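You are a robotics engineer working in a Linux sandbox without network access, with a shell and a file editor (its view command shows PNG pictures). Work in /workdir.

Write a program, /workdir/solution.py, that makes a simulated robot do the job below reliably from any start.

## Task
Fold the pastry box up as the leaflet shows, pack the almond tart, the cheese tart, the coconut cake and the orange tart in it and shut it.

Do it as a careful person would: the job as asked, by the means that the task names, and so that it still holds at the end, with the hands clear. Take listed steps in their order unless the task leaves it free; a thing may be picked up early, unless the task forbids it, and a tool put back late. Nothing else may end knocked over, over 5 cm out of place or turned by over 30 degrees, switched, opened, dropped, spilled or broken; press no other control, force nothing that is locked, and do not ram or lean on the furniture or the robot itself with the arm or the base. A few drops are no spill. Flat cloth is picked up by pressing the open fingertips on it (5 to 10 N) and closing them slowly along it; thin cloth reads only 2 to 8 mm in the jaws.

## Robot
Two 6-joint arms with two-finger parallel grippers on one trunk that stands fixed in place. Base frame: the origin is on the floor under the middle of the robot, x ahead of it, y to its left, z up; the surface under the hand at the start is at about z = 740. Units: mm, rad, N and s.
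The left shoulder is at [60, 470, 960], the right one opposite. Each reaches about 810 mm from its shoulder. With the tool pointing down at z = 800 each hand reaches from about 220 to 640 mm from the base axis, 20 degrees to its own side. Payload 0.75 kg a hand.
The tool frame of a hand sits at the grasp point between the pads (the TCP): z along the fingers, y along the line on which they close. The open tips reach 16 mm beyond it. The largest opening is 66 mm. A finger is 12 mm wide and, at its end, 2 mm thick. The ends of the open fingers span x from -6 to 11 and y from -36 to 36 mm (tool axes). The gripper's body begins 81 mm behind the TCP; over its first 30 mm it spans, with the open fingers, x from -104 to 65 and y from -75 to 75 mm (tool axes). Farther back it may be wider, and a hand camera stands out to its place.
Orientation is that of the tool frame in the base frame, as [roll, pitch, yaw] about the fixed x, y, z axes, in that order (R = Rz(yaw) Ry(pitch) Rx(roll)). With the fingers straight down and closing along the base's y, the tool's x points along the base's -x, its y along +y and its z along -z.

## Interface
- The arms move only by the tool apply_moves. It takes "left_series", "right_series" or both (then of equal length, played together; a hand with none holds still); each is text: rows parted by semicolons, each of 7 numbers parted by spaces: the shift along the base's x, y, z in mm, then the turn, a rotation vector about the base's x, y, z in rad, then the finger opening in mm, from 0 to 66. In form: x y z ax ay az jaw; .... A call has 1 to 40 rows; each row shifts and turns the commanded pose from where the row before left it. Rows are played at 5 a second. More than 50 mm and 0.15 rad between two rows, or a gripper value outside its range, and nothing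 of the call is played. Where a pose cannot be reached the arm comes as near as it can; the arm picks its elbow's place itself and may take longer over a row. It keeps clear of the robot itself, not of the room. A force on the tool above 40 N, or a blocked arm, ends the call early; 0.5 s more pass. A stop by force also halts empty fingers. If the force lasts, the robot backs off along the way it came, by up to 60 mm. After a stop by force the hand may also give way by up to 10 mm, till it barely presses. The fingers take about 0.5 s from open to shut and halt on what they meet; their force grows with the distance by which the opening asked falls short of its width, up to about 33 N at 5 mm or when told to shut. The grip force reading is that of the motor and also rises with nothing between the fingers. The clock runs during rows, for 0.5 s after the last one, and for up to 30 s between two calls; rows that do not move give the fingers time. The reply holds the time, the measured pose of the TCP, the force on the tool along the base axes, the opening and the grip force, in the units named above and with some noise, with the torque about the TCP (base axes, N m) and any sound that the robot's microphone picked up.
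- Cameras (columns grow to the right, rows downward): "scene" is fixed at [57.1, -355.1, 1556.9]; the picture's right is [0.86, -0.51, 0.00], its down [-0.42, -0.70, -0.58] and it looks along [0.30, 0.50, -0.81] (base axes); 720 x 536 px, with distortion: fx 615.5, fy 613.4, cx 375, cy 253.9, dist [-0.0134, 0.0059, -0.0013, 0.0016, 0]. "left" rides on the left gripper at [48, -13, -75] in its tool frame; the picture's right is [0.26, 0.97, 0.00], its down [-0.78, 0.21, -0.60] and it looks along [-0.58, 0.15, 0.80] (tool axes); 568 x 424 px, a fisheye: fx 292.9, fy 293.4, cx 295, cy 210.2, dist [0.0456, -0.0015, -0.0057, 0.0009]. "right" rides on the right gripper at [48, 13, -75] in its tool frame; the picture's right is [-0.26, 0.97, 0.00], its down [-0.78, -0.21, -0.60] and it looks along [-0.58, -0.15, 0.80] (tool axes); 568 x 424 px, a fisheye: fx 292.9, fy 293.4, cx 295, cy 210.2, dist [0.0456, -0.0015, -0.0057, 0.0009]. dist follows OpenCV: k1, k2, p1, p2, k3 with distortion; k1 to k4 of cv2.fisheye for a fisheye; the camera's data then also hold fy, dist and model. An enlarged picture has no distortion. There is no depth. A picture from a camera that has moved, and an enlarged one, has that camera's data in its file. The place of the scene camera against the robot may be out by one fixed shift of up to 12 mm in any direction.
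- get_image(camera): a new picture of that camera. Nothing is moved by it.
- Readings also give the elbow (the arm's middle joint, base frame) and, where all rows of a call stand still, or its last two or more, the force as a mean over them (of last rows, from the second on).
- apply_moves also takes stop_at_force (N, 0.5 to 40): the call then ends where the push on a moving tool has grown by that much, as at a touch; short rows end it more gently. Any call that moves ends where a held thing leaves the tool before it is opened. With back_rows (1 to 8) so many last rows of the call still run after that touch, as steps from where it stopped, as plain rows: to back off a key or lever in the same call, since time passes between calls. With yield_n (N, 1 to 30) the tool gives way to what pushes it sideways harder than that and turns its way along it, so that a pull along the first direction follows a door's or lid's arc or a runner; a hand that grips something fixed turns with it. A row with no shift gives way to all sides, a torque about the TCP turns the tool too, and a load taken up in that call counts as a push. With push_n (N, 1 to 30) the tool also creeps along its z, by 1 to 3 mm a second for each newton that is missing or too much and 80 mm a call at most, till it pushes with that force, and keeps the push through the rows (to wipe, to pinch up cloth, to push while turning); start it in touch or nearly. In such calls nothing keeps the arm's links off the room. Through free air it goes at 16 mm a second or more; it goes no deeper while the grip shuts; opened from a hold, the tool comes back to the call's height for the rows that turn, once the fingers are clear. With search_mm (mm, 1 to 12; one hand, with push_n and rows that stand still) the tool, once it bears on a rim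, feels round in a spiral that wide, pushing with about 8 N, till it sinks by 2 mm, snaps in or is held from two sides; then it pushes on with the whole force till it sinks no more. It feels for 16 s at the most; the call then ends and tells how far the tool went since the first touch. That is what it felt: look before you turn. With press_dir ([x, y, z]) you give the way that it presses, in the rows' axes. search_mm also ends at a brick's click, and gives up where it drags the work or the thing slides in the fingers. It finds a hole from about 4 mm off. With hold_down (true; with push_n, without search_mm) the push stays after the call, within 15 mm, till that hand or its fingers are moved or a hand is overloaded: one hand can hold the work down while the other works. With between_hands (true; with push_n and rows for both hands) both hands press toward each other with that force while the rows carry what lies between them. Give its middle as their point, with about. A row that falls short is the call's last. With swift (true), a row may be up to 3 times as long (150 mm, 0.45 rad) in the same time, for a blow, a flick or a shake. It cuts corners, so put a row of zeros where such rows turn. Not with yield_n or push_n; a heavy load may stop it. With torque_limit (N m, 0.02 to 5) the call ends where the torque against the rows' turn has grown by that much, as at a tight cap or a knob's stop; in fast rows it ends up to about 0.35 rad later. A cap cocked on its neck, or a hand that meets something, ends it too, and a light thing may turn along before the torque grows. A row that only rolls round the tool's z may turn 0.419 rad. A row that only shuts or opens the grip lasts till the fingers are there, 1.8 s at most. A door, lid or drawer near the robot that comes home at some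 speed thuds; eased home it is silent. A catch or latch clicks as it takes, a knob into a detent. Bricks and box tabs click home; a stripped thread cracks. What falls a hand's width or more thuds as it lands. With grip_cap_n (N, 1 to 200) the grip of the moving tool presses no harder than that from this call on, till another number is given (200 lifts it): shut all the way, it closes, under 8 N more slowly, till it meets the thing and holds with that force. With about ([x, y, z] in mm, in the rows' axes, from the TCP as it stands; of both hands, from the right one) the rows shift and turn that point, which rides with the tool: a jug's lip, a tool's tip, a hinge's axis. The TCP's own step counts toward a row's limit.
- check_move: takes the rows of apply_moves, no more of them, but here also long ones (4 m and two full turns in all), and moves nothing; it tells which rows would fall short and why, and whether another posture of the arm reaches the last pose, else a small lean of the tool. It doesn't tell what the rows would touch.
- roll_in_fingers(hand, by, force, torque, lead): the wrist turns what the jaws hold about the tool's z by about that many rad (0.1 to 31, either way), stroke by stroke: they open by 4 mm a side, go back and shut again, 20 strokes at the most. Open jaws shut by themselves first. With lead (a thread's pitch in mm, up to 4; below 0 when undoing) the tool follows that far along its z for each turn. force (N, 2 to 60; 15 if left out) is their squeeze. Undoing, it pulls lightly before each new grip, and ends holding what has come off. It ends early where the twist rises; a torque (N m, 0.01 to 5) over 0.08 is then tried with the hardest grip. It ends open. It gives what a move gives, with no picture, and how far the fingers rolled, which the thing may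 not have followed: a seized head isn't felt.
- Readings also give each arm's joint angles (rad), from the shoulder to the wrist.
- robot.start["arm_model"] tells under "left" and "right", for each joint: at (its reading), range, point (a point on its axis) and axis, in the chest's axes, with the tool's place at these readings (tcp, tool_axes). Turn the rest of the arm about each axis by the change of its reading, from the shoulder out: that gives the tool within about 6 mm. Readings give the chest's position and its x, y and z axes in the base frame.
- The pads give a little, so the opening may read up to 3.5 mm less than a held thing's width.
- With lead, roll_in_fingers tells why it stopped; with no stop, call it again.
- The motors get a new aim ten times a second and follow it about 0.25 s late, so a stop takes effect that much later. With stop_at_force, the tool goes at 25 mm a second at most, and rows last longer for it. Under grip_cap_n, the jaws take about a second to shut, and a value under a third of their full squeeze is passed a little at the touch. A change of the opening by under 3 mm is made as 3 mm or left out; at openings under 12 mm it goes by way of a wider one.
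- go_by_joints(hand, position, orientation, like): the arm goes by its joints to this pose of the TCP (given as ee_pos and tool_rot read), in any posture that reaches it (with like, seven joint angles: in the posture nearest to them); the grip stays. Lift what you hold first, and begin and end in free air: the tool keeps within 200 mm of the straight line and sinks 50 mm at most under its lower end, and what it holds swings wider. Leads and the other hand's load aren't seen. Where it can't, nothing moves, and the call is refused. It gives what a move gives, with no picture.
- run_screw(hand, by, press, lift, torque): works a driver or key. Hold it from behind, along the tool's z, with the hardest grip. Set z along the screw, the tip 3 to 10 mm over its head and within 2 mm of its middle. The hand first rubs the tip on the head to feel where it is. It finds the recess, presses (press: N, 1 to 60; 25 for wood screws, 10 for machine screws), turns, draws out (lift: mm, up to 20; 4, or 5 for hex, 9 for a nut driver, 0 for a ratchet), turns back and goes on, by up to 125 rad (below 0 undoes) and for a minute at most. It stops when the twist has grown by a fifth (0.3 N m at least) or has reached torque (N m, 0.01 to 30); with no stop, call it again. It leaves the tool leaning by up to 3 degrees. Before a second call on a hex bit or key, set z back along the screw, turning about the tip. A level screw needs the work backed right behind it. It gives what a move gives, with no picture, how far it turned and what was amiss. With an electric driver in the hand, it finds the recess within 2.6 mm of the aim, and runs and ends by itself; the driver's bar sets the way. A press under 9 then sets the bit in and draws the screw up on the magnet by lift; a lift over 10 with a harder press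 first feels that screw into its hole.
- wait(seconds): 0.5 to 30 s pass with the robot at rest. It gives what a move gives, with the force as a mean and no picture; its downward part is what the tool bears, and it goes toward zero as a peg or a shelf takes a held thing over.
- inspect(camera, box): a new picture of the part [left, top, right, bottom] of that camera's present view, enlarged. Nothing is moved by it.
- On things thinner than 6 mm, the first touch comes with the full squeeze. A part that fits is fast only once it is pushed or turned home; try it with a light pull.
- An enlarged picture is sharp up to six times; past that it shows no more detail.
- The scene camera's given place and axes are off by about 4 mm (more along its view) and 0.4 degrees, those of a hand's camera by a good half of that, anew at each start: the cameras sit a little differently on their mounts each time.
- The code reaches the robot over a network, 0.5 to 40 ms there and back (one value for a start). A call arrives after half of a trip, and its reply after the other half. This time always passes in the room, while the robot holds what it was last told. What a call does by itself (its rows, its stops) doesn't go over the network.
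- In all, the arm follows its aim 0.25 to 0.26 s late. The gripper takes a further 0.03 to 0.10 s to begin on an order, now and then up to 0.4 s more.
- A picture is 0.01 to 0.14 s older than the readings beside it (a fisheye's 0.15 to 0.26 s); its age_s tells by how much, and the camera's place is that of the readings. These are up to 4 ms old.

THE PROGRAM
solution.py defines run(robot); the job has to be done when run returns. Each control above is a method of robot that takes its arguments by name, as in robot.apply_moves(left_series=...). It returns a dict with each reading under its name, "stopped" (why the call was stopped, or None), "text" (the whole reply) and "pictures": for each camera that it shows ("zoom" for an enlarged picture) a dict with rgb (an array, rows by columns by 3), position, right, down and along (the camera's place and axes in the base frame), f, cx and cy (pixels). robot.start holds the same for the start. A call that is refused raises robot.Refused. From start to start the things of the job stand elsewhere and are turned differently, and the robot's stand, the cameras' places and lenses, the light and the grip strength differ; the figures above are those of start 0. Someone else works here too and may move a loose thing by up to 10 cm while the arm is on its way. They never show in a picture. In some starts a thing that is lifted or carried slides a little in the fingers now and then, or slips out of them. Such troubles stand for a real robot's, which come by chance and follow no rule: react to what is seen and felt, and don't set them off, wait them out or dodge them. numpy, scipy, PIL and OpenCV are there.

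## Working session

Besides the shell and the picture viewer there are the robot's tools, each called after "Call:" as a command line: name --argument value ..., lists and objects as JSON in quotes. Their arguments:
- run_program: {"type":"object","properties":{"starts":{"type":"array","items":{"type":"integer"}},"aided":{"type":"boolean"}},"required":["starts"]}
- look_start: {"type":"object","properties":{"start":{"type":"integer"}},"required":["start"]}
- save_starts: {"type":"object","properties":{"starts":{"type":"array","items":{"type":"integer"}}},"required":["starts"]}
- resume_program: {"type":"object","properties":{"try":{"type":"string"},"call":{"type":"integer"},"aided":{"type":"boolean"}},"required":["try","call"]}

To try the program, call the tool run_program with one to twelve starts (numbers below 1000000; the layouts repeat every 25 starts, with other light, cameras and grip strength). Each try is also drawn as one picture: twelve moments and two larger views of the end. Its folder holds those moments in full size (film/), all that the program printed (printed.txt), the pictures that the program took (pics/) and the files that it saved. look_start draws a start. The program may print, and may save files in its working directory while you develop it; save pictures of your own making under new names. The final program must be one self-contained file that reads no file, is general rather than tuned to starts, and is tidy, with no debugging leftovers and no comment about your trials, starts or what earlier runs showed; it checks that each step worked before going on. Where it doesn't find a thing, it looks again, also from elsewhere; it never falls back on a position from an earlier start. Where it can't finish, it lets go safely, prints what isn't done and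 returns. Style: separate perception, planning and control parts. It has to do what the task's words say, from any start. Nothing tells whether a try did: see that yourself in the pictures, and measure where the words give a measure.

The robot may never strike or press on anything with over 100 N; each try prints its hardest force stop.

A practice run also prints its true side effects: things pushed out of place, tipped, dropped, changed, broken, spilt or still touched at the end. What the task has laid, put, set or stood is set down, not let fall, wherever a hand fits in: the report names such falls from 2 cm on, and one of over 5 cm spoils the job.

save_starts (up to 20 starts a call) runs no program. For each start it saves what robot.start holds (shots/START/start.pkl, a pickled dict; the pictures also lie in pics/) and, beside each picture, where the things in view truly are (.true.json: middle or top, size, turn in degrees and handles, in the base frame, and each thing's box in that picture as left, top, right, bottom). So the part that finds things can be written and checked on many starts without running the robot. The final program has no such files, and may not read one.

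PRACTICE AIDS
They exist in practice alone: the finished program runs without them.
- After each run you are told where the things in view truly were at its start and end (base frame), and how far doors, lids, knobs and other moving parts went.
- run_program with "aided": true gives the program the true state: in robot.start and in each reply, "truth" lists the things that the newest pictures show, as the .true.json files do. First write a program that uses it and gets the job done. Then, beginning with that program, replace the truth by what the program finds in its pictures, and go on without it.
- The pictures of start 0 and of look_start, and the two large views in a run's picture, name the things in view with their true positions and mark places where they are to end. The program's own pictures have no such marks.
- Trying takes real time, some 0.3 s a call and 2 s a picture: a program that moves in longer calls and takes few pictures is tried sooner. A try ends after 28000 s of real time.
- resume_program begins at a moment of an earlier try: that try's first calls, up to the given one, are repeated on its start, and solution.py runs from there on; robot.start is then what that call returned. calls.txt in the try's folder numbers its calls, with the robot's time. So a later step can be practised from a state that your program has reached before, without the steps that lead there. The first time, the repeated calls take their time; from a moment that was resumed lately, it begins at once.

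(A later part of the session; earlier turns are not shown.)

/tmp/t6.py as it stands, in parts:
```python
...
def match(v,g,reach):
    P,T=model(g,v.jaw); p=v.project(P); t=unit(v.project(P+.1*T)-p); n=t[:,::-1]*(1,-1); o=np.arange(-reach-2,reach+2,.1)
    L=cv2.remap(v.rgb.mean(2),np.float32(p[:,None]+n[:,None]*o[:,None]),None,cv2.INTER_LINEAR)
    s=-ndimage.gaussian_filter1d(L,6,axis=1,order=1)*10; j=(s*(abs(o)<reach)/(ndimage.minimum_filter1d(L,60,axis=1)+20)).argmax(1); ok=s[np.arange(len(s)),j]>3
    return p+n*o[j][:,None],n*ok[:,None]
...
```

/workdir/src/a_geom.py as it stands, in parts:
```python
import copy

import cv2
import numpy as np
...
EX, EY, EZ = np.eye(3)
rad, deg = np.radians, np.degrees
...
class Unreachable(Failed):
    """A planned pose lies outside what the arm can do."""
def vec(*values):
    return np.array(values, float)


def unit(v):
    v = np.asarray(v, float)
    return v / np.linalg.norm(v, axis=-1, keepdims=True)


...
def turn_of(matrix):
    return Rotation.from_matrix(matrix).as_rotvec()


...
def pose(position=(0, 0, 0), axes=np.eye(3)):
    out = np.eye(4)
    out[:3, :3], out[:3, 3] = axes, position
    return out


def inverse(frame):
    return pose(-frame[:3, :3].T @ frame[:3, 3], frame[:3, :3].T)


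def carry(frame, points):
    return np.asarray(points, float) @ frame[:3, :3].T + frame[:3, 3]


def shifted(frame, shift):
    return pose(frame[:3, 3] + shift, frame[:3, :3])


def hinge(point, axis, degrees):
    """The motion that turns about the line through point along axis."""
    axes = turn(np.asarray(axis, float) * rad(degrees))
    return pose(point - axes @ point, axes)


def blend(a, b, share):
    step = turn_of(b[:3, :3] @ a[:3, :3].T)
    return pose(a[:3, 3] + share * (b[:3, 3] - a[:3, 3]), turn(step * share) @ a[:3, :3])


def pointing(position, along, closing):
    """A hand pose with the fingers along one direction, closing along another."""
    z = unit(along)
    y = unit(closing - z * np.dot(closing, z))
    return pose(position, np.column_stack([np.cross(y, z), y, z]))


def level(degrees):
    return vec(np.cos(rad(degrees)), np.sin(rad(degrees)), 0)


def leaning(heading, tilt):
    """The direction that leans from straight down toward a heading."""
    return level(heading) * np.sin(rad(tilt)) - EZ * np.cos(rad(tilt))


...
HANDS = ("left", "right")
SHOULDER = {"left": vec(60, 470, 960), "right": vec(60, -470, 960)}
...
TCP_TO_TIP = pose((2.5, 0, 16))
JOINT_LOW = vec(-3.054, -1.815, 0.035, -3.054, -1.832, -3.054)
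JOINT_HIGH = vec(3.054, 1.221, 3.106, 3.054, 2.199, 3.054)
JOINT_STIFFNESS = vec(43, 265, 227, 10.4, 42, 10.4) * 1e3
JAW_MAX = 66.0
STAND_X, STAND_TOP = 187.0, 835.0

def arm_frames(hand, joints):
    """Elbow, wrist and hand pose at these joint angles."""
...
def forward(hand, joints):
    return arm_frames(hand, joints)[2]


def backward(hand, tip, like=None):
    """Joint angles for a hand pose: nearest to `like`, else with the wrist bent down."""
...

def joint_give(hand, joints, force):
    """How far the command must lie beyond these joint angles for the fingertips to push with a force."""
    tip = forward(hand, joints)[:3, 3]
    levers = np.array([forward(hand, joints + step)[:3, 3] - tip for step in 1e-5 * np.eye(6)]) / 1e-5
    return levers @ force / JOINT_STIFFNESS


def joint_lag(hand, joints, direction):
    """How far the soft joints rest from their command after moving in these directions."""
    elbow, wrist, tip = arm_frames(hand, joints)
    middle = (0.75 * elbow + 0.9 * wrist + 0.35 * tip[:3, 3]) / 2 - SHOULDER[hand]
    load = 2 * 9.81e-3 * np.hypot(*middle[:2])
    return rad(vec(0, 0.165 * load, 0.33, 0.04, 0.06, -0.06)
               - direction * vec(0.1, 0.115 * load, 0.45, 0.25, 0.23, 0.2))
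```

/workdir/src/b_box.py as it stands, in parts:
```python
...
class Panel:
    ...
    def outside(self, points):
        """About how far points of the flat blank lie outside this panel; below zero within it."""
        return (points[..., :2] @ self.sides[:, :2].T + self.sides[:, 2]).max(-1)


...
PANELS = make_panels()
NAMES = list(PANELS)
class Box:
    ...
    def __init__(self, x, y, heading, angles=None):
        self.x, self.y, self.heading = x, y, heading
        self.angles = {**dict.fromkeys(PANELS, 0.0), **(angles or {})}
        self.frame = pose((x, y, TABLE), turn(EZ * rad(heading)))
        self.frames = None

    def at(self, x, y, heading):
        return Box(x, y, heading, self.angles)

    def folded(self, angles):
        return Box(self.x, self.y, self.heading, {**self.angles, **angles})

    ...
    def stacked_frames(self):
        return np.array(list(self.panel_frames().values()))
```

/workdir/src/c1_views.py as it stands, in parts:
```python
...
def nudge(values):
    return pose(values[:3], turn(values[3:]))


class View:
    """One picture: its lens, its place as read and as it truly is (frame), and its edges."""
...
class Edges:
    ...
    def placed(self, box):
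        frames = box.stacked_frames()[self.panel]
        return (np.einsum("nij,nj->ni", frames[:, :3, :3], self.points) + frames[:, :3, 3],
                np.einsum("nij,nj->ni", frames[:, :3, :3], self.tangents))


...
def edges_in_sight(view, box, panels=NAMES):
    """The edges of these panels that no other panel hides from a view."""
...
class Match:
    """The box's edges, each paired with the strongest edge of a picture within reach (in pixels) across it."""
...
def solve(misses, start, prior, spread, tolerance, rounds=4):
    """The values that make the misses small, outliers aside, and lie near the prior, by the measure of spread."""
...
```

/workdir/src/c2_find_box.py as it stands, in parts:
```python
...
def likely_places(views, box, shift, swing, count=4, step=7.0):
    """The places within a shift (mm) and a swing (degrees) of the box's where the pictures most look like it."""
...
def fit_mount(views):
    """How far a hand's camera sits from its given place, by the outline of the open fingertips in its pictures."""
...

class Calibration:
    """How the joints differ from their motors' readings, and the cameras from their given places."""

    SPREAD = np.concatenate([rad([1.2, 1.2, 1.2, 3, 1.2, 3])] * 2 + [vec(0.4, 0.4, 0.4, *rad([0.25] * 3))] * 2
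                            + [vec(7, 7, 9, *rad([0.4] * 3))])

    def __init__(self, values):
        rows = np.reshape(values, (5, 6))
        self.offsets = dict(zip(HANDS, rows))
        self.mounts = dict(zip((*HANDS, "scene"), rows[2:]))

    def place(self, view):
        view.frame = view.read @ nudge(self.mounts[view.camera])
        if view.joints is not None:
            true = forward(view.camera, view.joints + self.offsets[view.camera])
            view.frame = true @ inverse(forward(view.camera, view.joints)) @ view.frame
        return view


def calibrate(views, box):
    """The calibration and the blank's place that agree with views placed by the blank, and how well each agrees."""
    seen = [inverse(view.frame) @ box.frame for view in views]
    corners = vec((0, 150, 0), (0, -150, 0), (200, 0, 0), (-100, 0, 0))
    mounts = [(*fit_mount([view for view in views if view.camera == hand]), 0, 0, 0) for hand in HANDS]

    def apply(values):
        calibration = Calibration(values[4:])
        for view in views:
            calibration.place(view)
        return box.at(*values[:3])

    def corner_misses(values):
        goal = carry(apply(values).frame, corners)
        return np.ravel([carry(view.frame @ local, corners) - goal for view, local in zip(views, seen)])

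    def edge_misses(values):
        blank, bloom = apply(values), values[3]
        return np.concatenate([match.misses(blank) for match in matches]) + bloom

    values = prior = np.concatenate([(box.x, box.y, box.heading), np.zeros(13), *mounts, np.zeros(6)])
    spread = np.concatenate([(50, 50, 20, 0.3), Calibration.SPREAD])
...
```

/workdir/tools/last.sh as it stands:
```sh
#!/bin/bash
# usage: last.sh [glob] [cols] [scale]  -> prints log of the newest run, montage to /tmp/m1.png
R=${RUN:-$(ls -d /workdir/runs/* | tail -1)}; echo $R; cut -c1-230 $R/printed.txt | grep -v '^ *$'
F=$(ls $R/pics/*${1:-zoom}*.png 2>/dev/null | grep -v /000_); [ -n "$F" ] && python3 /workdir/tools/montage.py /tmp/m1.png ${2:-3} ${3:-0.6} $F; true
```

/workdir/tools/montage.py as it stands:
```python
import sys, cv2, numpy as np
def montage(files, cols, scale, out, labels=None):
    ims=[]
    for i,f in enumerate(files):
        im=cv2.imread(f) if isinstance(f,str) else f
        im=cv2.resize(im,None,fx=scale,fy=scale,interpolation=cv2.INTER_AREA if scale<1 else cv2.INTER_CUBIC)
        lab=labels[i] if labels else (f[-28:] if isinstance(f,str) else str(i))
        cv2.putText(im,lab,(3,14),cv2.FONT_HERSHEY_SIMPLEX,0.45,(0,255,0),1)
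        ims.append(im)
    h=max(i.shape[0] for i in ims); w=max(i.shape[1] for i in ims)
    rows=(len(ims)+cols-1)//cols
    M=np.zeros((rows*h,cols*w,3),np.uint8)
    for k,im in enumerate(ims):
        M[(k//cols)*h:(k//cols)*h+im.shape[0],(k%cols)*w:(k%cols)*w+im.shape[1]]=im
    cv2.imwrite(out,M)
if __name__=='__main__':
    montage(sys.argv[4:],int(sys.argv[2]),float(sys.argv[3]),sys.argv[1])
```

```bash
cd /workdir; cp -r src /tmp/src_old; git init -q . 2>/dev/null; printf 'runs\nshots\npics\nstart0\n__pycache__\n' > .gitignore; git add -A >/dev/null 2>&1; git -c user.name=a -c user.email=a@b commit -qm "before job" ; 
cat > src/d1_plan.py <<'E'
# ---------------------------------------------------------------------------
# Planning: where the hands go to look, and ways that keep them clear of things
# ---------------------------------------------------------------------------

PARKED = {"left": rad([-10, -22, 105, 0, 85, 0]), "right": rad([15, -10, 90, 0, 90, 0])}
EYE = {"left": vec(45.5, -13, -91), "right": vec(45.5, 13, -91)}

# Swing and tilt of the fingers, their spin (degrees), and the camera's distance.
CALIBRATION_GAZES = {
    "left": [(-75, 50, 30, 450), (-60, 45, 90, 400), (-60, 40, 60, 360), (-105, 30, -15, 390),
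             (-30, 15, -45, 360), (30, 25, -90, 350), (90, 35, -90, 350), (150, 5, 60, 320)],
    "right": [(-15, 40, 90, 400), (-30, 30, 60, 450), (45, 45, -30, 450), (45, 50, -45, 420),
              (30, 50, -60, 450), (30, 40, -60, 440)],
}


def bearing_from(hand, point):
    """The heading of the arm's plane when it reaches for a point."""
    return deg(np.arctan2(*(point - SHOULDER[hand])[1::-1]))


def gaze(hand, target, swing, tilt, spin, distance):
    """The hand pose from which its camera sees a target between the fingertips."""
    heading = bearing_from(hand, target)
    return (pointing(target, leaning(heading + swing, tilt), level(heading + 90 + spin))
            @ pose(unit(EYE[hand]) * distance - EYE[hand]))


def drawn_back(tip, distance):
    return tip @ pose((0, 0, -distance))


def block(low, high, step=14):
    """Points on the faces of a block."""
    sides = [np.linspace(a, b, 2 + int((b - a) / step)) for a, b in zip(low, high)]
    grid = np.stack(np.meshgrid(*sides, indexing="ij"), -1)
    shell = np.ones(grid.shape[:3], bool)
    shell[1:-1, 1:-1, 1:-1] = False
    return grid[shell]


HAND_BODY = {hand: np.vstack([block((-23, -75, -113), (18, 75, -88)), block((-107, -21, -146), (-47, 21, -97)),
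                              block(EYE[hand] - 12.5, EYE[hand] + 12.5), block((-37, -35, -236), (33, 35, -113), 20)])
             for hand in HANDS}
FINGER = np.array([(1.7 + across * (4.8 + 0.2 * depth + 0.0022 * depth ** 2), out * (2.1 + 0.36 * depth), -depth)
                   for depth in range(0, 88, 8) for across in (-1, 0, 1) for out in (0, 1)])


def arm_points(hand, joints, jaw):
    """Points on the two fingers, the rest of the hand and the forearm, in this order."""
    elbow, wrist, tip = arm_frames(hand, joints)
    finger = FINGER + (0, jaw / 2, 0)
    side = unit(np.cross(wrist - elbow, EZ))
    under = unit(np.cross(side, wrist - elbow))
    forearm = [np.linspace(wrist, elbow, 16) + 28 * way for way in (side, -side, under, -under)]
    return np.vstack([carry(tip, np.vstack([finger, finger * (1, -1, 1), HAND_BODY[hand]])), *forearm])


def stand_gaps(points):
    return np.maximum(points[:, 0] - STAND_X, points[:, 2] - STAND_TOP)


def gaps(points, box):
    """About how far points lie from each panel, the table and the robot's stand."""
    out = []
    for panel, frame in zip(PANELS.values(), box.stacked_frames()):
        local = carry(inverse(frame), points)
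        out.append(np.hypot(np.maximum(panel.outside(local), 0), local[:, 2] - CARD / 2) - CARD / 2)
    return np.array(out + [points[:, 2] - TABLE, stand_gaps(points)])


def route(hand, start, goal, jaw, box):
    """Joint angles to pass through so that the arm keeps clear of the box, the table and the stand."""
    def room(joints):
        return gaps(arm_points(hand, joints, jaw), box).min()

    def free(a, b):
        count = 3 + int(np.abs((b - a) * JOINT_LEVERS).sum() / 22)
        least = min(14, room(a) - 2, room(b) - 2)
        return all(room(joints) > least for joints in np.linspace(a, b, count)[1:-1])

    def detours(joints):
        tip = forward(hand, joints)
        for back, up in ((0, 0), (40, 50), (60, 120), (0, 200), (40, 260)):
            try:
                there = backward(hand, shifted(drawn_back(tip, back), EZ * up), joints)
            except Unreachable:
                continue
            if not up or within_range(there, 0.12) and free(joints, there):
                yield there

    if free(start, goal):
        return [goal]
    ways = [[a, b] for a in detours(start) for b in detours(goal)]
    ways += [[a, PARKED[hand], b] for a, b in ways]
    ways.sort(key=lambda way: np.abs(np.diff([start, *way, goal], axis=0) * JOINT_LEVERS).sum())
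    for way in ways:
        if all(free(a, b) for a, b in zip(way, way[1:])):
            return way + [goal]
    raise Unreachable(f"no free way for the {hand} arm")
E
python3 - <<'E'
import re
p='/workdir/src/a_geom.py'; s=open(p).read()
s=s.replace("JAW_MAX = 66.0\n","JOINT_LEVERS = vec(600, 600, 480, 220, 220, 100)\nJAW_MAX = 66.0\n")
s=s.replace("def joint_give(",'''def within_range(joints, margin):
    return np.all(joints > JOINT_LOW + margin) and np.all(joints < JOINT_HIGH - margin)


def joint_give(''')
open(p,'w').write(s)
E
cat > dev/clear.py <<'E'
"""offline clearance checks"""
from harness import *
OBST=NAMES+['table','stand']; NF=2*len(FINGER)
def clearance(hand,q,jaw,box,skip=(),limit=10):
    g=gaps(arm_points(hand,q,jaw),box); out=[]
    for n,row in zip(OBST,g):
        if n not in skip: out.append((row[:NF].min(),'f/'+n))
        i=NF+row[NF:].argmin(); b=HAND_BODY[hand]
        k='fore' if i-NF>=len(b) else 'd405' if b[i-NF,0]<-40 else 'cube' if b[i-NF,0]>25 and b[i-NF,2]>-110 else 'rail' if b[i-NF,2]>=-113 else 'body'
        out.append((row[i],k+'/'+n))
    out.sort(); return out[0][0],' '.join('%s %.0f'%(n,d) for d,n in out if d<limit)
def check(hand,items,skip=(),limit=10,q=None,quiet=False):
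    worst=99
    for tag,tip,jaw,box in items:
        try: q=backward(hand,tip,q)
        except Unreachable:
            if not quiet: print(tag,'unreachable')
            worst=-99; continue
        d,s=clearance(hand,q,jaw,box,skip,limit); ok=within_range(q,0.1); worst=min(worst,d if ok else -50)
        if not quiet: print(tag,deg(q).round().astype(int),'' if ok else 'LIMIT',s)
    return worst
E
cat > /tmp/t3.py <<'E'
from clear import *
P=PANELS['back']
res=[]
for W in ((305,300,-20),(370,290,-20)):
  b0=Box(*W,{'left back ear':-10,'right back ear':-10}); res=[]
  for Y in (30,70):
   for head in (-110,-125,-140,-160,-180):
    for t0,t1 in ((55,25),(45,20),(35,15),(50,35)):
     for spin in range(0,360,45):
      it=[]
      for t in (62,90,120,148):
        tilt=np.interp(t,(62,148),(t0,t1))
        it.append((t,b0.frame@pointing(carry(hinge(P.pivot,P.axis,t),[WALL_X+48,Y,-4]),leaning(head,tilt),level(head+spin)),0,b0.folded({'back':max(t,70),'lid':5})))
      w=check('left',it,('back',),quiet=True)
      if w>0: res.append((round(w,1),Y,head,t0,t1,spin,deg(backward('left',it[0][1])).round(),deg(backward('left',it[-1][1])).round()))
  res.sort(key=lambda r:-r[0]); print(W)
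  for r in res[:14]: print(*r)
E
tools/py /tmp/t3.py
```

```text
(305, 300, -20)
5.6 30 -180 55 25 0 [ 24.  63.  55.   4. 117.  94.] [ 26.  31. 106.   3.  68.  94.]
5.3 70 -180 55 25 0 [ 20.  63.  55.   0. 117.  90.] [ 20.  31. 107.   0.  68.  90.]
5.3 70 -180 55 25 180 [ 21.  63.  55.   1. 117. -89.] [ 21.  31. 107.   1.  68. -89.]
4.5 30 -180 55 25 180 [ 25.  63.  54.   5. 117. -85.] [ 27.  31. 106.   3.  68. -85.]
4.1 30 -180 50 35 270 [ 25.  59.  60.   4. 111.   4.] [26. 38. 97.  3. 80.  4.]
4.1 70 -180 50 35 270 [ 21.  59.  61.   1. 111.   1.] [21. 38. 97.  0. 80.  1.]
3.7 70 -180 55 25 270 [ 21.  63.  55.   1. 117.   1.] [ 21.  31. 106.   0.  68.   1.]
3.3 30 -160 55 25 315 [ 18.  61.  60.  16. 112.  47.] [ 22.  30. 108.  10.  66.  58.]
3.3 70 -160 55 25 315 [ 14.  61.  59.  13. 114.  43.] [ 16.  30. 107.   7.  66.  54.]
3.0 30 -180 55 25 315 [ 25.  64.  54.   4. 118.  34.] [ 26.  31. 105.   3.  68.  47.]
3.0 30 -180 50 35 225 [ 25.  59.  60.   4. 111. -28.] [ 26.  38.  97.   4.  80. -35.]
3.0 30 -180 50 35 315 [ 25.  59.  60.   4. 111.  37.] [26. 38. 97.  3. 80. 43.]
3.0 70 -180 55 25 225 [ 21.  63.  55.   1. 117. -29.] [ 21.  31. 106.   0.  68. -41.]
3.0 70 -180 55 25 315 [ 20.  63.  55.   0. 117.  30.] [ 21.  31. 106.   0.  68.  43.]
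(370, 290, -20)bash: git: command not found
```

```bash
cd /workdir; rm -rf .git .gitignore; python3 - <<'E'
p='/workdir/src/c2_find_box.py'; s=open(p).read()
a=s.index('class Calibration'); 
s=s[:a]+'''class Calibration:
    """How the joints differ from their motors' readings, and the hands' cameras from their given places."""

    SPREAD = np.concatenate([rad([1.2, 1.2, 1.2, 3, 1.5, 3])] * 2 + [vec(0.4, 0.4, 0.4, *rad([0.25] * 3))] * 2)

    def __init__(self, values):
        rows = np.reshape(values, (4, 6))
        self.offsets, self.mounts = dict(zip(HANDS, rows)), dict(zip(HANDS, rows[2:]))

    def place(self, view):
        true = forward(view.camera, view.joints + self.offsets[view.camera])
        view.frame = true @ inverse(forward(view.camera, view.joints)) @ view.read @ nudge(self.mounts[view.camera])
        return view


def calibrate(views, box):
    """The calibration and the blank's place that agree with views placed by the blank, and how well each agrees."""
    seen = [inverse(view.frame) @ box.frame for view in views]
    corners = vec((0, 150, 0), (0, -150, 0), (200, 0, 0), (-100, 0, 0))
    mounts = [(*fit_mount([view for view in views if view.camera == hand]), 0, 0, 0) for hand in HANDS]

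    def apply(values):
        calibration = Calibration(values[4:])
        for view in views:
            calibration.place(view)
        return box.at(*values[:3])

    def corner_misses(values):
        goal = carry(apply(values).frame, corners)
        return np.ravel([carry(view.frame @ local, corners) - goal for view, local in zip(views, seen)])

    def edge_misses(values):
        blank, bloom = apply(values), values[3]
        return np.concatenate([match.misses(blank) for match in matches]) + bloom

    values = prior = np.concatenate([(box.x, box.y, box.heading), np.zeros(13), *mounts])
    spread = np.concatenate([(50, 50, 20, 0.3), Calibration.SPREAD])
    for tolerance in (20, 8, 3):
        values = solve(corner_misses, values, prior, spread * tolerance, tolerance)
    for reach in (5, 3, 2.5):
        matches = [Match(view, apply(values), reach) for view in views]
        values = solve(edge_misses, values, prior, spread / 2, 1.0, rounds=3)
    blank = apply(values)
    return Calibration(values[4:]), blank, np.array([agreement([match], blank) for match in matches])


def agreement(matches, box):
    """The share of the box's edges in sight that the pictures bear out."""
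    hits = sum(np.sum(np.abs(match.misses(box)) < 1.5) for match in matches)
    return hits / max(sum(len(match.expected) for match in matches), 100)


def likely_angle(views, box, name, low, high):
    """The angle of one crease at which the pictures most look like the box."""
    panels = [other for other in NAMES if name in (other, PANELS[other].parent)] + [name.replace("outer", "inner")]
    angles = np.arange(low, high + 1, 3.0)
    scores = -0.01 * np.abs(angles - box.angles[name])
    for index, angle in enumerate(angles):
        trial = box.folded({name: angle})
        for view in views:
            support, shown = view.support(*edges_in_sight(view, trial, panels).placed(trial), 2)
            scores[index] += np.sum(support - 0.15 * shown)
    return angles[scores.argmax()]


def refine(views, box, reaches):
    """The box with its place and its creases fitted to the edges nearby, and how well it agrees."""
    bent = [name for name in NAMES if box.angles[name]]
    values = prior = vec(box.x, box.y, box.heading, *(box.angles[name] for name in bent))
    spread = vec(20, 20, 10, *[4] * len(bent))

    def built(values):
        return box.at(*values[:3]).folded(dict(zip(bent, values[3:])))

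    def misses(values):
        trial = built(values)
        return np.concatenate([match.misses(trial) for match in matches])

    for reach in reaches:
        matches = [Match(view, built(values), reach) for view in views]
        values = solve(misses, values, prior, spread, reach / 3, rounds=2)
    return built(values), agreement(matches, built(values))


def follow_box(views, box, unsure):
    """The box as the views show it now, and how well it agrees; unsure gives the range of creases just moved."""
    def fitted(trial):
        trial = trial.at(*refine(views, trial, (9, 6, 4))[0].place)
        for name, (low, high) in unsure.items():
            trial = trial.folded({name: likely_angle(views, trial, name, low, high)})
        return refine(views, trial, (8, 5, 3, 3))

    fits = [fitted(likely_places(views, box, 20, 7.5, 1, 5.0)[0])]
    if fits[0][1] < 0.6:
        fits += [fitted(place) for place in likely_places(views, box, 126, 35, 3)]
    return max(fits, key=lambda fit: fit[1])
'''
open(p,'w').write(s)
p='/workdir/src/b_box.py'; s=open(p).read()
s=s.replace("        self.x, self.y, self.heading = x, y, heading\n","        self.x, self.y, self.heading = self.place = x, y, heading\n")
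open(p,'w').write(s)
E
cat > src/e_control.py <<'E'
# ---------------------------------------------------------------------------
# Control: the two arms
# ---------------------------------------------------------------------------

SIDEWAYS_JOINTS = vec(1, 0, 0, 1, 0, 1)


class Stopped(Failed):
    """The robot ended a move early."""


class Arm:
    """One arm: its calibration, its last command and its last readings. Joint angles are the true ones."""

    def __init__(self, hand):
        self.hand = hand
        self.offsets = np.zeros(6)      # true joint angles less the motors' readings
        self.direction = np.zeros(6)    # the way each joint moved last
        self.trim = np.zeros(6)         # added to the command to cancel what a load bends
        self.goal = self.command = self.read = self.tcp = self.force = None
        self.jaw = self.opening = JAW_MAX

    def take(self, reply):
        name = self.hand + "_"
        self.tcp = pose(reply[name + "ee_pos"], Rotation.from_euler("xyz", reply[name + "tool_rot"]).as_matrix())
        self.read = np.delete(reply[name + "joint angles"], 2)
        self.force, self.opening = np.array(reply[name + "contact_force"]), reply[name + "opening"]

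    def calibrate(self, offsets):
        self.goal, self.offsets = self.goal + offsets - self.offsets, offsets

    @property
    def tip(self):
        """Where the hand truly is."""
        return forward(self.hand, self.read + self.offsets)

    @property
    def aim(self):
        """Where the hand was last sent."""
        return forward(self.hand, self.goal)

    def joints_for(self, tip, like=None):
        joints = backward(self.hand, tip, like)
        if not within_range(joints - self.offsets, 0.02):
            raise Unreachable(f"a joint of the {self.hand} arm ends before {np.round(deg(joints))}")
        return joints

    def bearing(self, tip, force):
        """The joint angles that make the hand push with a force on something that it meets at a pose."""
        joints = self.joints_for(tip, self.goal)
        return joints + joint_give(self.hand, joints, np.asarray(force, float))

    def sample(self, steps, speed):
        """Joint angles and openings, five a second, for a list of steps.

        A step is a pose (reached in a straight line), joint angles (reached by the joints),
        an opening, or a pair of one of the first two and an opening.
        """
        q, jaw, out = self.goal, self.jaw, []
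        reach, swing = speed / 5, min(0.125, speed / 700)
        for step in steps:
            if np.isscalar(step):
                out += [(q, float(step))] * (1 + int(abs(step - jaw) / 25))
                jaw = float(step)
                continue
            target, new_jaw = step if isinstance(step, tuple) else (step, jaw)
            if target.ndim == 1:
                marks = [forward(self.hand, joints) for joints in np.linspace(q, target, 7)]
                length = 6 * np.max([apart(a, b) / (reach, swing) for a, b in zip(marks, marks[1:])])
                path = np.linspace(q, target, 2 + int(max(length, np.abs(target - q).max() / 0.2)))[1:]
            else:
                here, path = forward(self.hand, q), [q]
                for share in np.linspace(0, 1, 2 + int(max(apart(here, target) / (reach, swing))))[1:]:
                    last, new = path[-1], self.joints_for(blend(here, target, share), path[-1])
                    path += list(np.linspace(last, new, 2 + int(np.abs(new - last).max() / 0.2))[1:])
                path = path[1:]
            out += [(p, jaw + (new_jaw - jaw) * (k + 1) / len(path)) for k, p in enumerate(path)]
            q, jaw = path[-1], new_jaw
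        return out

    def rows(self, samples):
        """The rows that lead through these samples, with the joints' lag made up for."""
        out = []
        for q, jaw in samples:
            self.direction = np.clip(self.direction + (q - self.goal) / rad(0.08), -1, 1)
            motors = q - self.offsets + self.trim - joint_lag(self.hand, q, self.direction)
            command = forward(self.hand, motors) @ inverse(TCP_TO_TIP)
            share = 1 / max(1, *apart(self.command, command) / (49.5, 0.148))
            shift = command[:3, 3] - self.command[:3, 3]
            spin = turn_of(command[:3, :3] @ self.command[:3, :3].T)
            out.append(" ".join(f"{v:.5f}" for v in (*shift * share, *spin * share, np.clip(jaw, 0, JAW_MAX))))
            self.goal, self.command, self.jaw = q, blend(self.command, command, share), jaw
        return ";".join(out)


class Rig:
    """The robot's calls in terms of true hand poses."""

    def __init__(self, robot):
        self.robot = robot
        self.arms = {hand: Arm(hand) for hand in HANDS}
        self.heard = ""
        self.take(robot.start)

    def take(self, reply):
        for arm in self.arms.values():
            arm.take(reply)
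        self.time = reply["time"]
        return reply

    def wait(self, seconds):
        self.take(self.robot.wait(seconds=seconds))

    def picture(self, camera):
        self.wait(0.5)
        joints = self.arms[camera].read if camera in HANDS else None
        return View(self.robot.get_image(camera=camera)["pictures"][camera], camera, joints)

    def reset(self, hand, joints):
        """Go by the joints to a pose given outright, so that the command is known exactly."""
        arm = self.arms[hand]
        motors = joints - arm.offsets
        tcp = forward(hand, motors) @ inverse(TCP_TO_TIP)
        self.take(self.robot.go_by_joints(
            hand=hand, position=tcp[:3, 3].tolist(), like=np.insert(motors, 2, 0).tolist(),
            orientation=Rotation.from_matrix(tcp[:3, :3]).as_euler("xyz").tolist()))
        arm.goal, arm.command, arm.trim = joints, tcp, np.zeros(6)

    def move(self, hand, steps, speed=150, grip=200):
        """Play steps (see Arm.sample); speed is in mm a second, grip the most that the fingers squeeze."""
        arm = self.arms[hand]
        samples = arm.sample(steps, speed)
        for first in range(0, len(samples), 40):
            series = {hand + "_series": arm.rows(samples[first:first + 40])}
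            reply = self.take(self.robot.apply_moves(grip_cap_n=grip, **series))
            if reply["stopped"] or "out of reach" in reply["text"]:
                arm.goal, arm.command, arm.trim = arm.read + arm.offsets, arm.tcp, np.zeros(6)
                raise Stopped(f"a move ended early: {reply['stopped']}")

    def correct(self, hand, joints=1):
        """Trim the command by what these joints fall short."""
        arm = self.arms[hand]
        arm.trim = np.clip(arm.trim + 0.7 * joints * (arm.goal - arm.offsets - arm.read), -0.12, 0.12)

    def settle(self, hand, grip=200, within=1.0):
        """Trim the command until the free hand is where it was sent."""
        arm = self.arms[hand]
        for _ in range(3):
            if apart(arm.aim, arm.tip)[0] > within:
                self.correct(hand)
                self.move(hand, [arm.goal], grip=grip)
E
python3 - <<'E'
p='/workdir/src/a_geom.py'; s=open(p).read()
s=s.replace("def blend(",'''def apart(a, b):
    """The distance and the angle between two poses."""
    return vec(np.linalg.norm(b[:3, 3] - a[:3, 3]), np.linalg.norm(turn_of(b[:3, :3] @ a[:3, :3].T)))


def blend(''').replace("import copy\n","import copy\nfrom contextlib import contextmanager\n")
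open(p,'w').write(s)
E
RUN=runs/030_start3 tools/last.sh | cut -c1-170 | tail -22; RUN=runs/021_start3 tools/last.sh | cut -c1-200;  RUN=runs/023_start3 tools/last.sh | cut -c1-200 | head -12
```

```text
runs/030_start3
59 85 [-78.8  21.7  48. ] e [-1.2 -0.7 -1.3] j0.0 box [377, 276, 742] -13 t0 F=84.8 B=77.7 LF=3.3 LB=4.2? RB=-3.7
60 105 [-61.  22.  49.] e [-0.8 -0.5  0.2] j0.0 box [377, 276, 742] -13 t0 F=104.9 B=77.7 LF=3.3 LB=4.2? RB=-3.7
61 125 [-44.9  23.   42.2] e [-0.6  0.4 -0.5] j0.0 box [377, 276, 742] -13 t0 F=124.6 B=77.7 LB=4.2? RB=-3.7
62 138 [-36.9  23.1  36.1] e [-1.1  0.3  0.1] j0.0 box [377, 275, 741] -13 t0 F=136.3 B=77.7 RF=-1.6 LB=4.2 RB=-3.7
63 145 [-33.9  23.   32.8] e [-0.3  0.1  1.3] j0.0 box [379, 275, 741] -13 t0 F=140.6 B=77.7 LF=-5.4 RF=-5.3 LB=4.2 RB=-3.7
64 150 [-31.9  22.9  30.9] e [-0.3 -0.   3. ] j0.0 box [379, 274, 741] -13 t0 F=143.6 B=77.7 LF=-12.2 RF=-11.5 LB=4.2 RB=-3.7
[-14.4   7.8  19.4]
66 wait [-30.3  22.8  28.9] e [ 1.2 -0.2  1. ] j0.0 box [379, 274, 741] -13 t0 F=146.5 B=77.7 LF=-24.7 RF=-23.3 LB=4.2 RB=-3.7
67 wait [-30.5  22.7  28.9] e [ 1.7 -0.3  1. ] j0.0 box [380, 274, 741] -14 t0 F=146.6 B=77.7 LF=-25.1 RF=-24 LB=4.2 RB=-3.7
68 wait [-30.7  22.8  28.6] e [ 1.7 -0.4  0.7] j0.0 box [380, 274, 741] -14 t0 F=146.6 B=77.7 LF=-25.3 RF=-24.3 LB=4.2 RB=-3.7
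70 free [-93.9  21.2  46.1] e [ 0.3 -0.5  0.4] j0.0 box [380, 274, 741] -14 t0 F=87.5 B=77.7 LF=-3.1 RF=-11.2 LB=4.2? RB=-3.7
71 free [-94.7  19.8 146.8] e [-0.4 -1.9  1.1] j0.0 box [380, 274, 742] -14 t0 F=87.5 B=77.7 LF=-3.1 RF=-11.2 LB=4.2? RB=-3.7
72 free [-94.7  19.8 146.8] e [-0.4 -1.9  1.1] j0.0 box [380, 274, 742] -14 t0 F=87.5 B=77.7 LF=-3.1 RF=-11.2 LB=4.2? RB=-3.7
== checkpoint a call 72 t 178.6
runs/021_start3
26 over [ 49.4 116.8  29.1] e [3.2 1.7 3.4] j3.3 box [281, 308, 742] -26 t0 B=140.1 LB=-23.5
29 back [ 61.5 121.   30.9] e [2.8 1.3 2.5] j1.9 box [283, 307, 752] -27 t5 B=90.1 LF=1.9 LB=5.1 Lo=2.1 Lt=2.6
30 moved [ 62.7 120.9  30.1] e [-1.5  0.9  1.7] j1.9 box [362, 289, 749] -22 t4 B=88 LF=2.1 LB=5 Lo=2.3 Lt=1.5
31 free [ 60.1 176.6  73. ] e [-1.2  2.2  1.5] j40.0 box [363, 289, 741] -22 t0 B=83.1 LB=4.4
38 prise [-89.   93.6  52. ] e [-0.1  2.5 -0.4] j64.2 box [362, 285, 742] -22 t0 B=83.1? LF=54.6 LB=4.4 RB=-3.7
== checkpoint a call 41 t 99.1
[ -44.    13.   155.3   69.6   52.9 -114. ]
44 fork [-95.9 108.9  23.2] e [-0.4  3.1  1.1] j64.0 box [363, 284, 742] -22 t0 B=83.1? LF=23.3 LB=4.4? RB=-3.7
45 grip [-94.1 120.9  25.5] e [2.4 1.1 3.4] j6.3 box [363, 272, 742] -20 t0 B=83.1? LF=41 LB=4.4? RB=-3.7
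46 over [-59.1 125.9  28.9] e [-0.6  3.6  2.7] j3.4 box [372, 273, 742] -20 t0 F=139.8 B=83.1? LF=-22.8 LB=4.3 RB=-3.7?
49 back [-62.3 130.2  29.4] e [-0.1  2.1 -0.1] j1.9 box [375, 278, 756] -13 t6 F=87.5 B=83.1? LF=10.8 LB=4.3 RB=-3.7? Lo=2.6 Lt=1.8
50 free [-52.1 182.9  74.7] e [0.6 1.7 0.3] j40.0 box [377, 279, 741] -12 t0 F=87.5? B=83.1? LF=3.3 LB=4.2 RB=-3.7?
== checkpoint b call 51 t 135.8
runs/023_start3
54 hold [  -7.3 -125.6    3. ] e [ 6.7 27.6 49.2] j66.0 box [377, 276, 742] -13 t0 F=81.4 B=83.1? LF=3.3 RF=-1.5 LB=4.2? RB=-3.7
[[ -7.4  45.   90.6  40.2  68.8  48.7]
 [ -8.7  41.2  99.1  41.9  65.   45.7]
 [ -7.7  36.2 109.1  45.6  57.4  45.4]
 [  1.9  24.  130.8  73.4  28.3  55.6]
 [ 16.5  20.6 135.5 110.6   7.8  58.5]
 [ 24.4  21.8 132.7  48.4  -4.4 141.3]]
56 push [ 75.2 139.4  16.1] e [-1.   2.2  0.1] j0.0 box [377, 276, 742] -13 t0 F=81.3? B=83.1? LF=3.3? RF=-1.5 LB=11.9 RB=-3.7
57 push [ 50.2 136.2  15.5] e [ 0.3  0.9 -0.5] j0.0 box [377, 276, 742] -13 t0 F=81.3? B=83.1? LF=3.3? RF=-1.5 LB=32.4 RB=-3.7
58 push [ 30.1 125.1  15.4] e [ 0.6  3.9 -0.6] j0.0 box [377, 276, 742] -13 t0 F=81.3? B=83.1? LF=3.3 RF=-1.5 LB=53.5 RB=-3.7
59 push [21.7 93.7 17.1] e [1.4 3.3 1.1] j0.0 box [377, 276, 742] -13 t0 F=81.3? B=83.1? LF=3.3 RF=-1.5 LB=93.8 RB=-3.7
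```

```bash
cd /workdir; cat >> dev/clear.py <<'E'
def optimise(hand,stages,make,grid,skip=(),cap=15,bend=14,w=0.03):
    """stages: list of args; make(stage,params)->(tip,jaw,box) or None; DP over params"""
    import itertools
    P=list(itertools.product(*grid)); layers=[]
    for st in stages:
        L=[]
        for p in P:
            m=make(st,p)
            if m is None: continue
            try: q=backward(hand,m[0])
            except Unreachable: continue
            if not within_range(q,.15) or q[4]<rad(bend): continue
            d,s=clearance(hand,q,m[1],m[2],skip,cap)
            if d>-1: L.append((p,q,min(d,cap),s))
        if not L: print('none at',st); return
        layers.append(L)
    cost=np.array([(cap-l[2])**2/10 for l in layers[0]]); back=[]
    for A,B in zip(layers,layers[1:]):
        qa,qb=deg([l[1] for l in A]),deg([l[1] for l in B]); c=cost[:,None]+w*((qa[:,None]-qb)**2).sum(2)/20
        back.append(c.argmin(0)); cost=c.min(0)+np.array([(cap-l[2])**2/10 for l in B])
    i=cost.argmin(); idx=[i]
    for b in back[::-1]: i=b[i]; idx.append(i)
    for st,L,i in zip(stages,layers,idx[::-1]): print(st,L[i][0],deg(L[i][1]).round().astype(int),L[i][3])
E
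cat > /tmp/t3.py <<'E'
from clear import *
for W,s,side in (((372,290,-18),1,'left'),((372,290,0),1,'left'),((372,210,165),-1,'right'),((372,210,195),-1,'right')):
  b0=Box(*W,{'back':89,'front':88,'lid':3,**({} if s>0 else {k:90 for k in('left outer','left top','left inner','left back ear','left front ear')})}); print(W)
  def make(t,p):
    off,tilt,spin=p; r=52
    pt=vec(WALL_X-r*np.sin(rad(t)),s*(EAR_Y+r*np.cos(rad(t))),13); head=s*(t-180+off)
    if np.tan(rad(tilt))*np.cos(rad(off))<np.interp(t,(0,60,100),(-.1,0.1,.36)): return
    return b0.frame@pointing(pt,leaning(head,tilt),level(head+spin)),0,b0.folded({side+' back ear':t+6})
  optimise('left',(-15,20,55,90,120,146),make,(range(-30,101,15),(22,30,40),range(0,360,30)),skip=(side+' back ear','floor',side+' outer',side+' top','table'))
E
tools/py /tmp/t3.py
```

```text
(372, 290, -18)
-15 (90, 40, 330) [-5 51 77 31 81 92] 
20 (75, 40, 330) [-10  41  98  41  65  94] 
55 (45, 30, 330) [ -5  32 112  39  51 104] 
90 (15, 40, 0) [ -6  33 118  54  52 128] 
120 (-15, 40, 0) [ -2  33 118  57  50 129] d405/left front ear 14
146 (-30, 40, 0) [  2  31 122  69  43 131] f/left wing 7 f/lid 9 rail/lid 10 d405/front 11 d405/left front ear 12 cube/left wing 13
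(372, 290, 0)
-15 (90, 40, 330) [-13  41  98  38  67  91] 
20 (75, 40, 330) [-16  33 118  53  52  90] 
55 (45, 30, 330) [ -8  25 128  53  39 103] 
90 (15, 40, 0) [ -9  27 133  73  42 120] 
120 (-15, 40, 0) [ -3  27 132  77  40 122] d405/left front ear 14
146 (-30, 40, 0) [  2  27 134  93  35 121] f/left wing 7 f/lid 9 rail/lid 10 d405/front 11 d405/left front ear 12 cube/left wing 13
(372, 210, 165)
-15 (90, 40, 270) [ -8  26 137  64  45  24] 
20 (60, 40, 270) [ -5  29 128  58  48  31] 
55 (30, 30, 240) [  5  28 122  47  43  20] cube/right wing 14
90 (15, 30, 240) [ 11  32 112  37  52  18] 
120 (15, 22, 240) [ 22  33 106  21  57  10] cube/lid 11 d405/right front ear 13
146 (15, 22, 270) [ 28  34 103  13  62  24] cube/lid 4 d405/right front ear 8 d405/front 8 f/lid 14
(372, 210, 195)
none at -15
```

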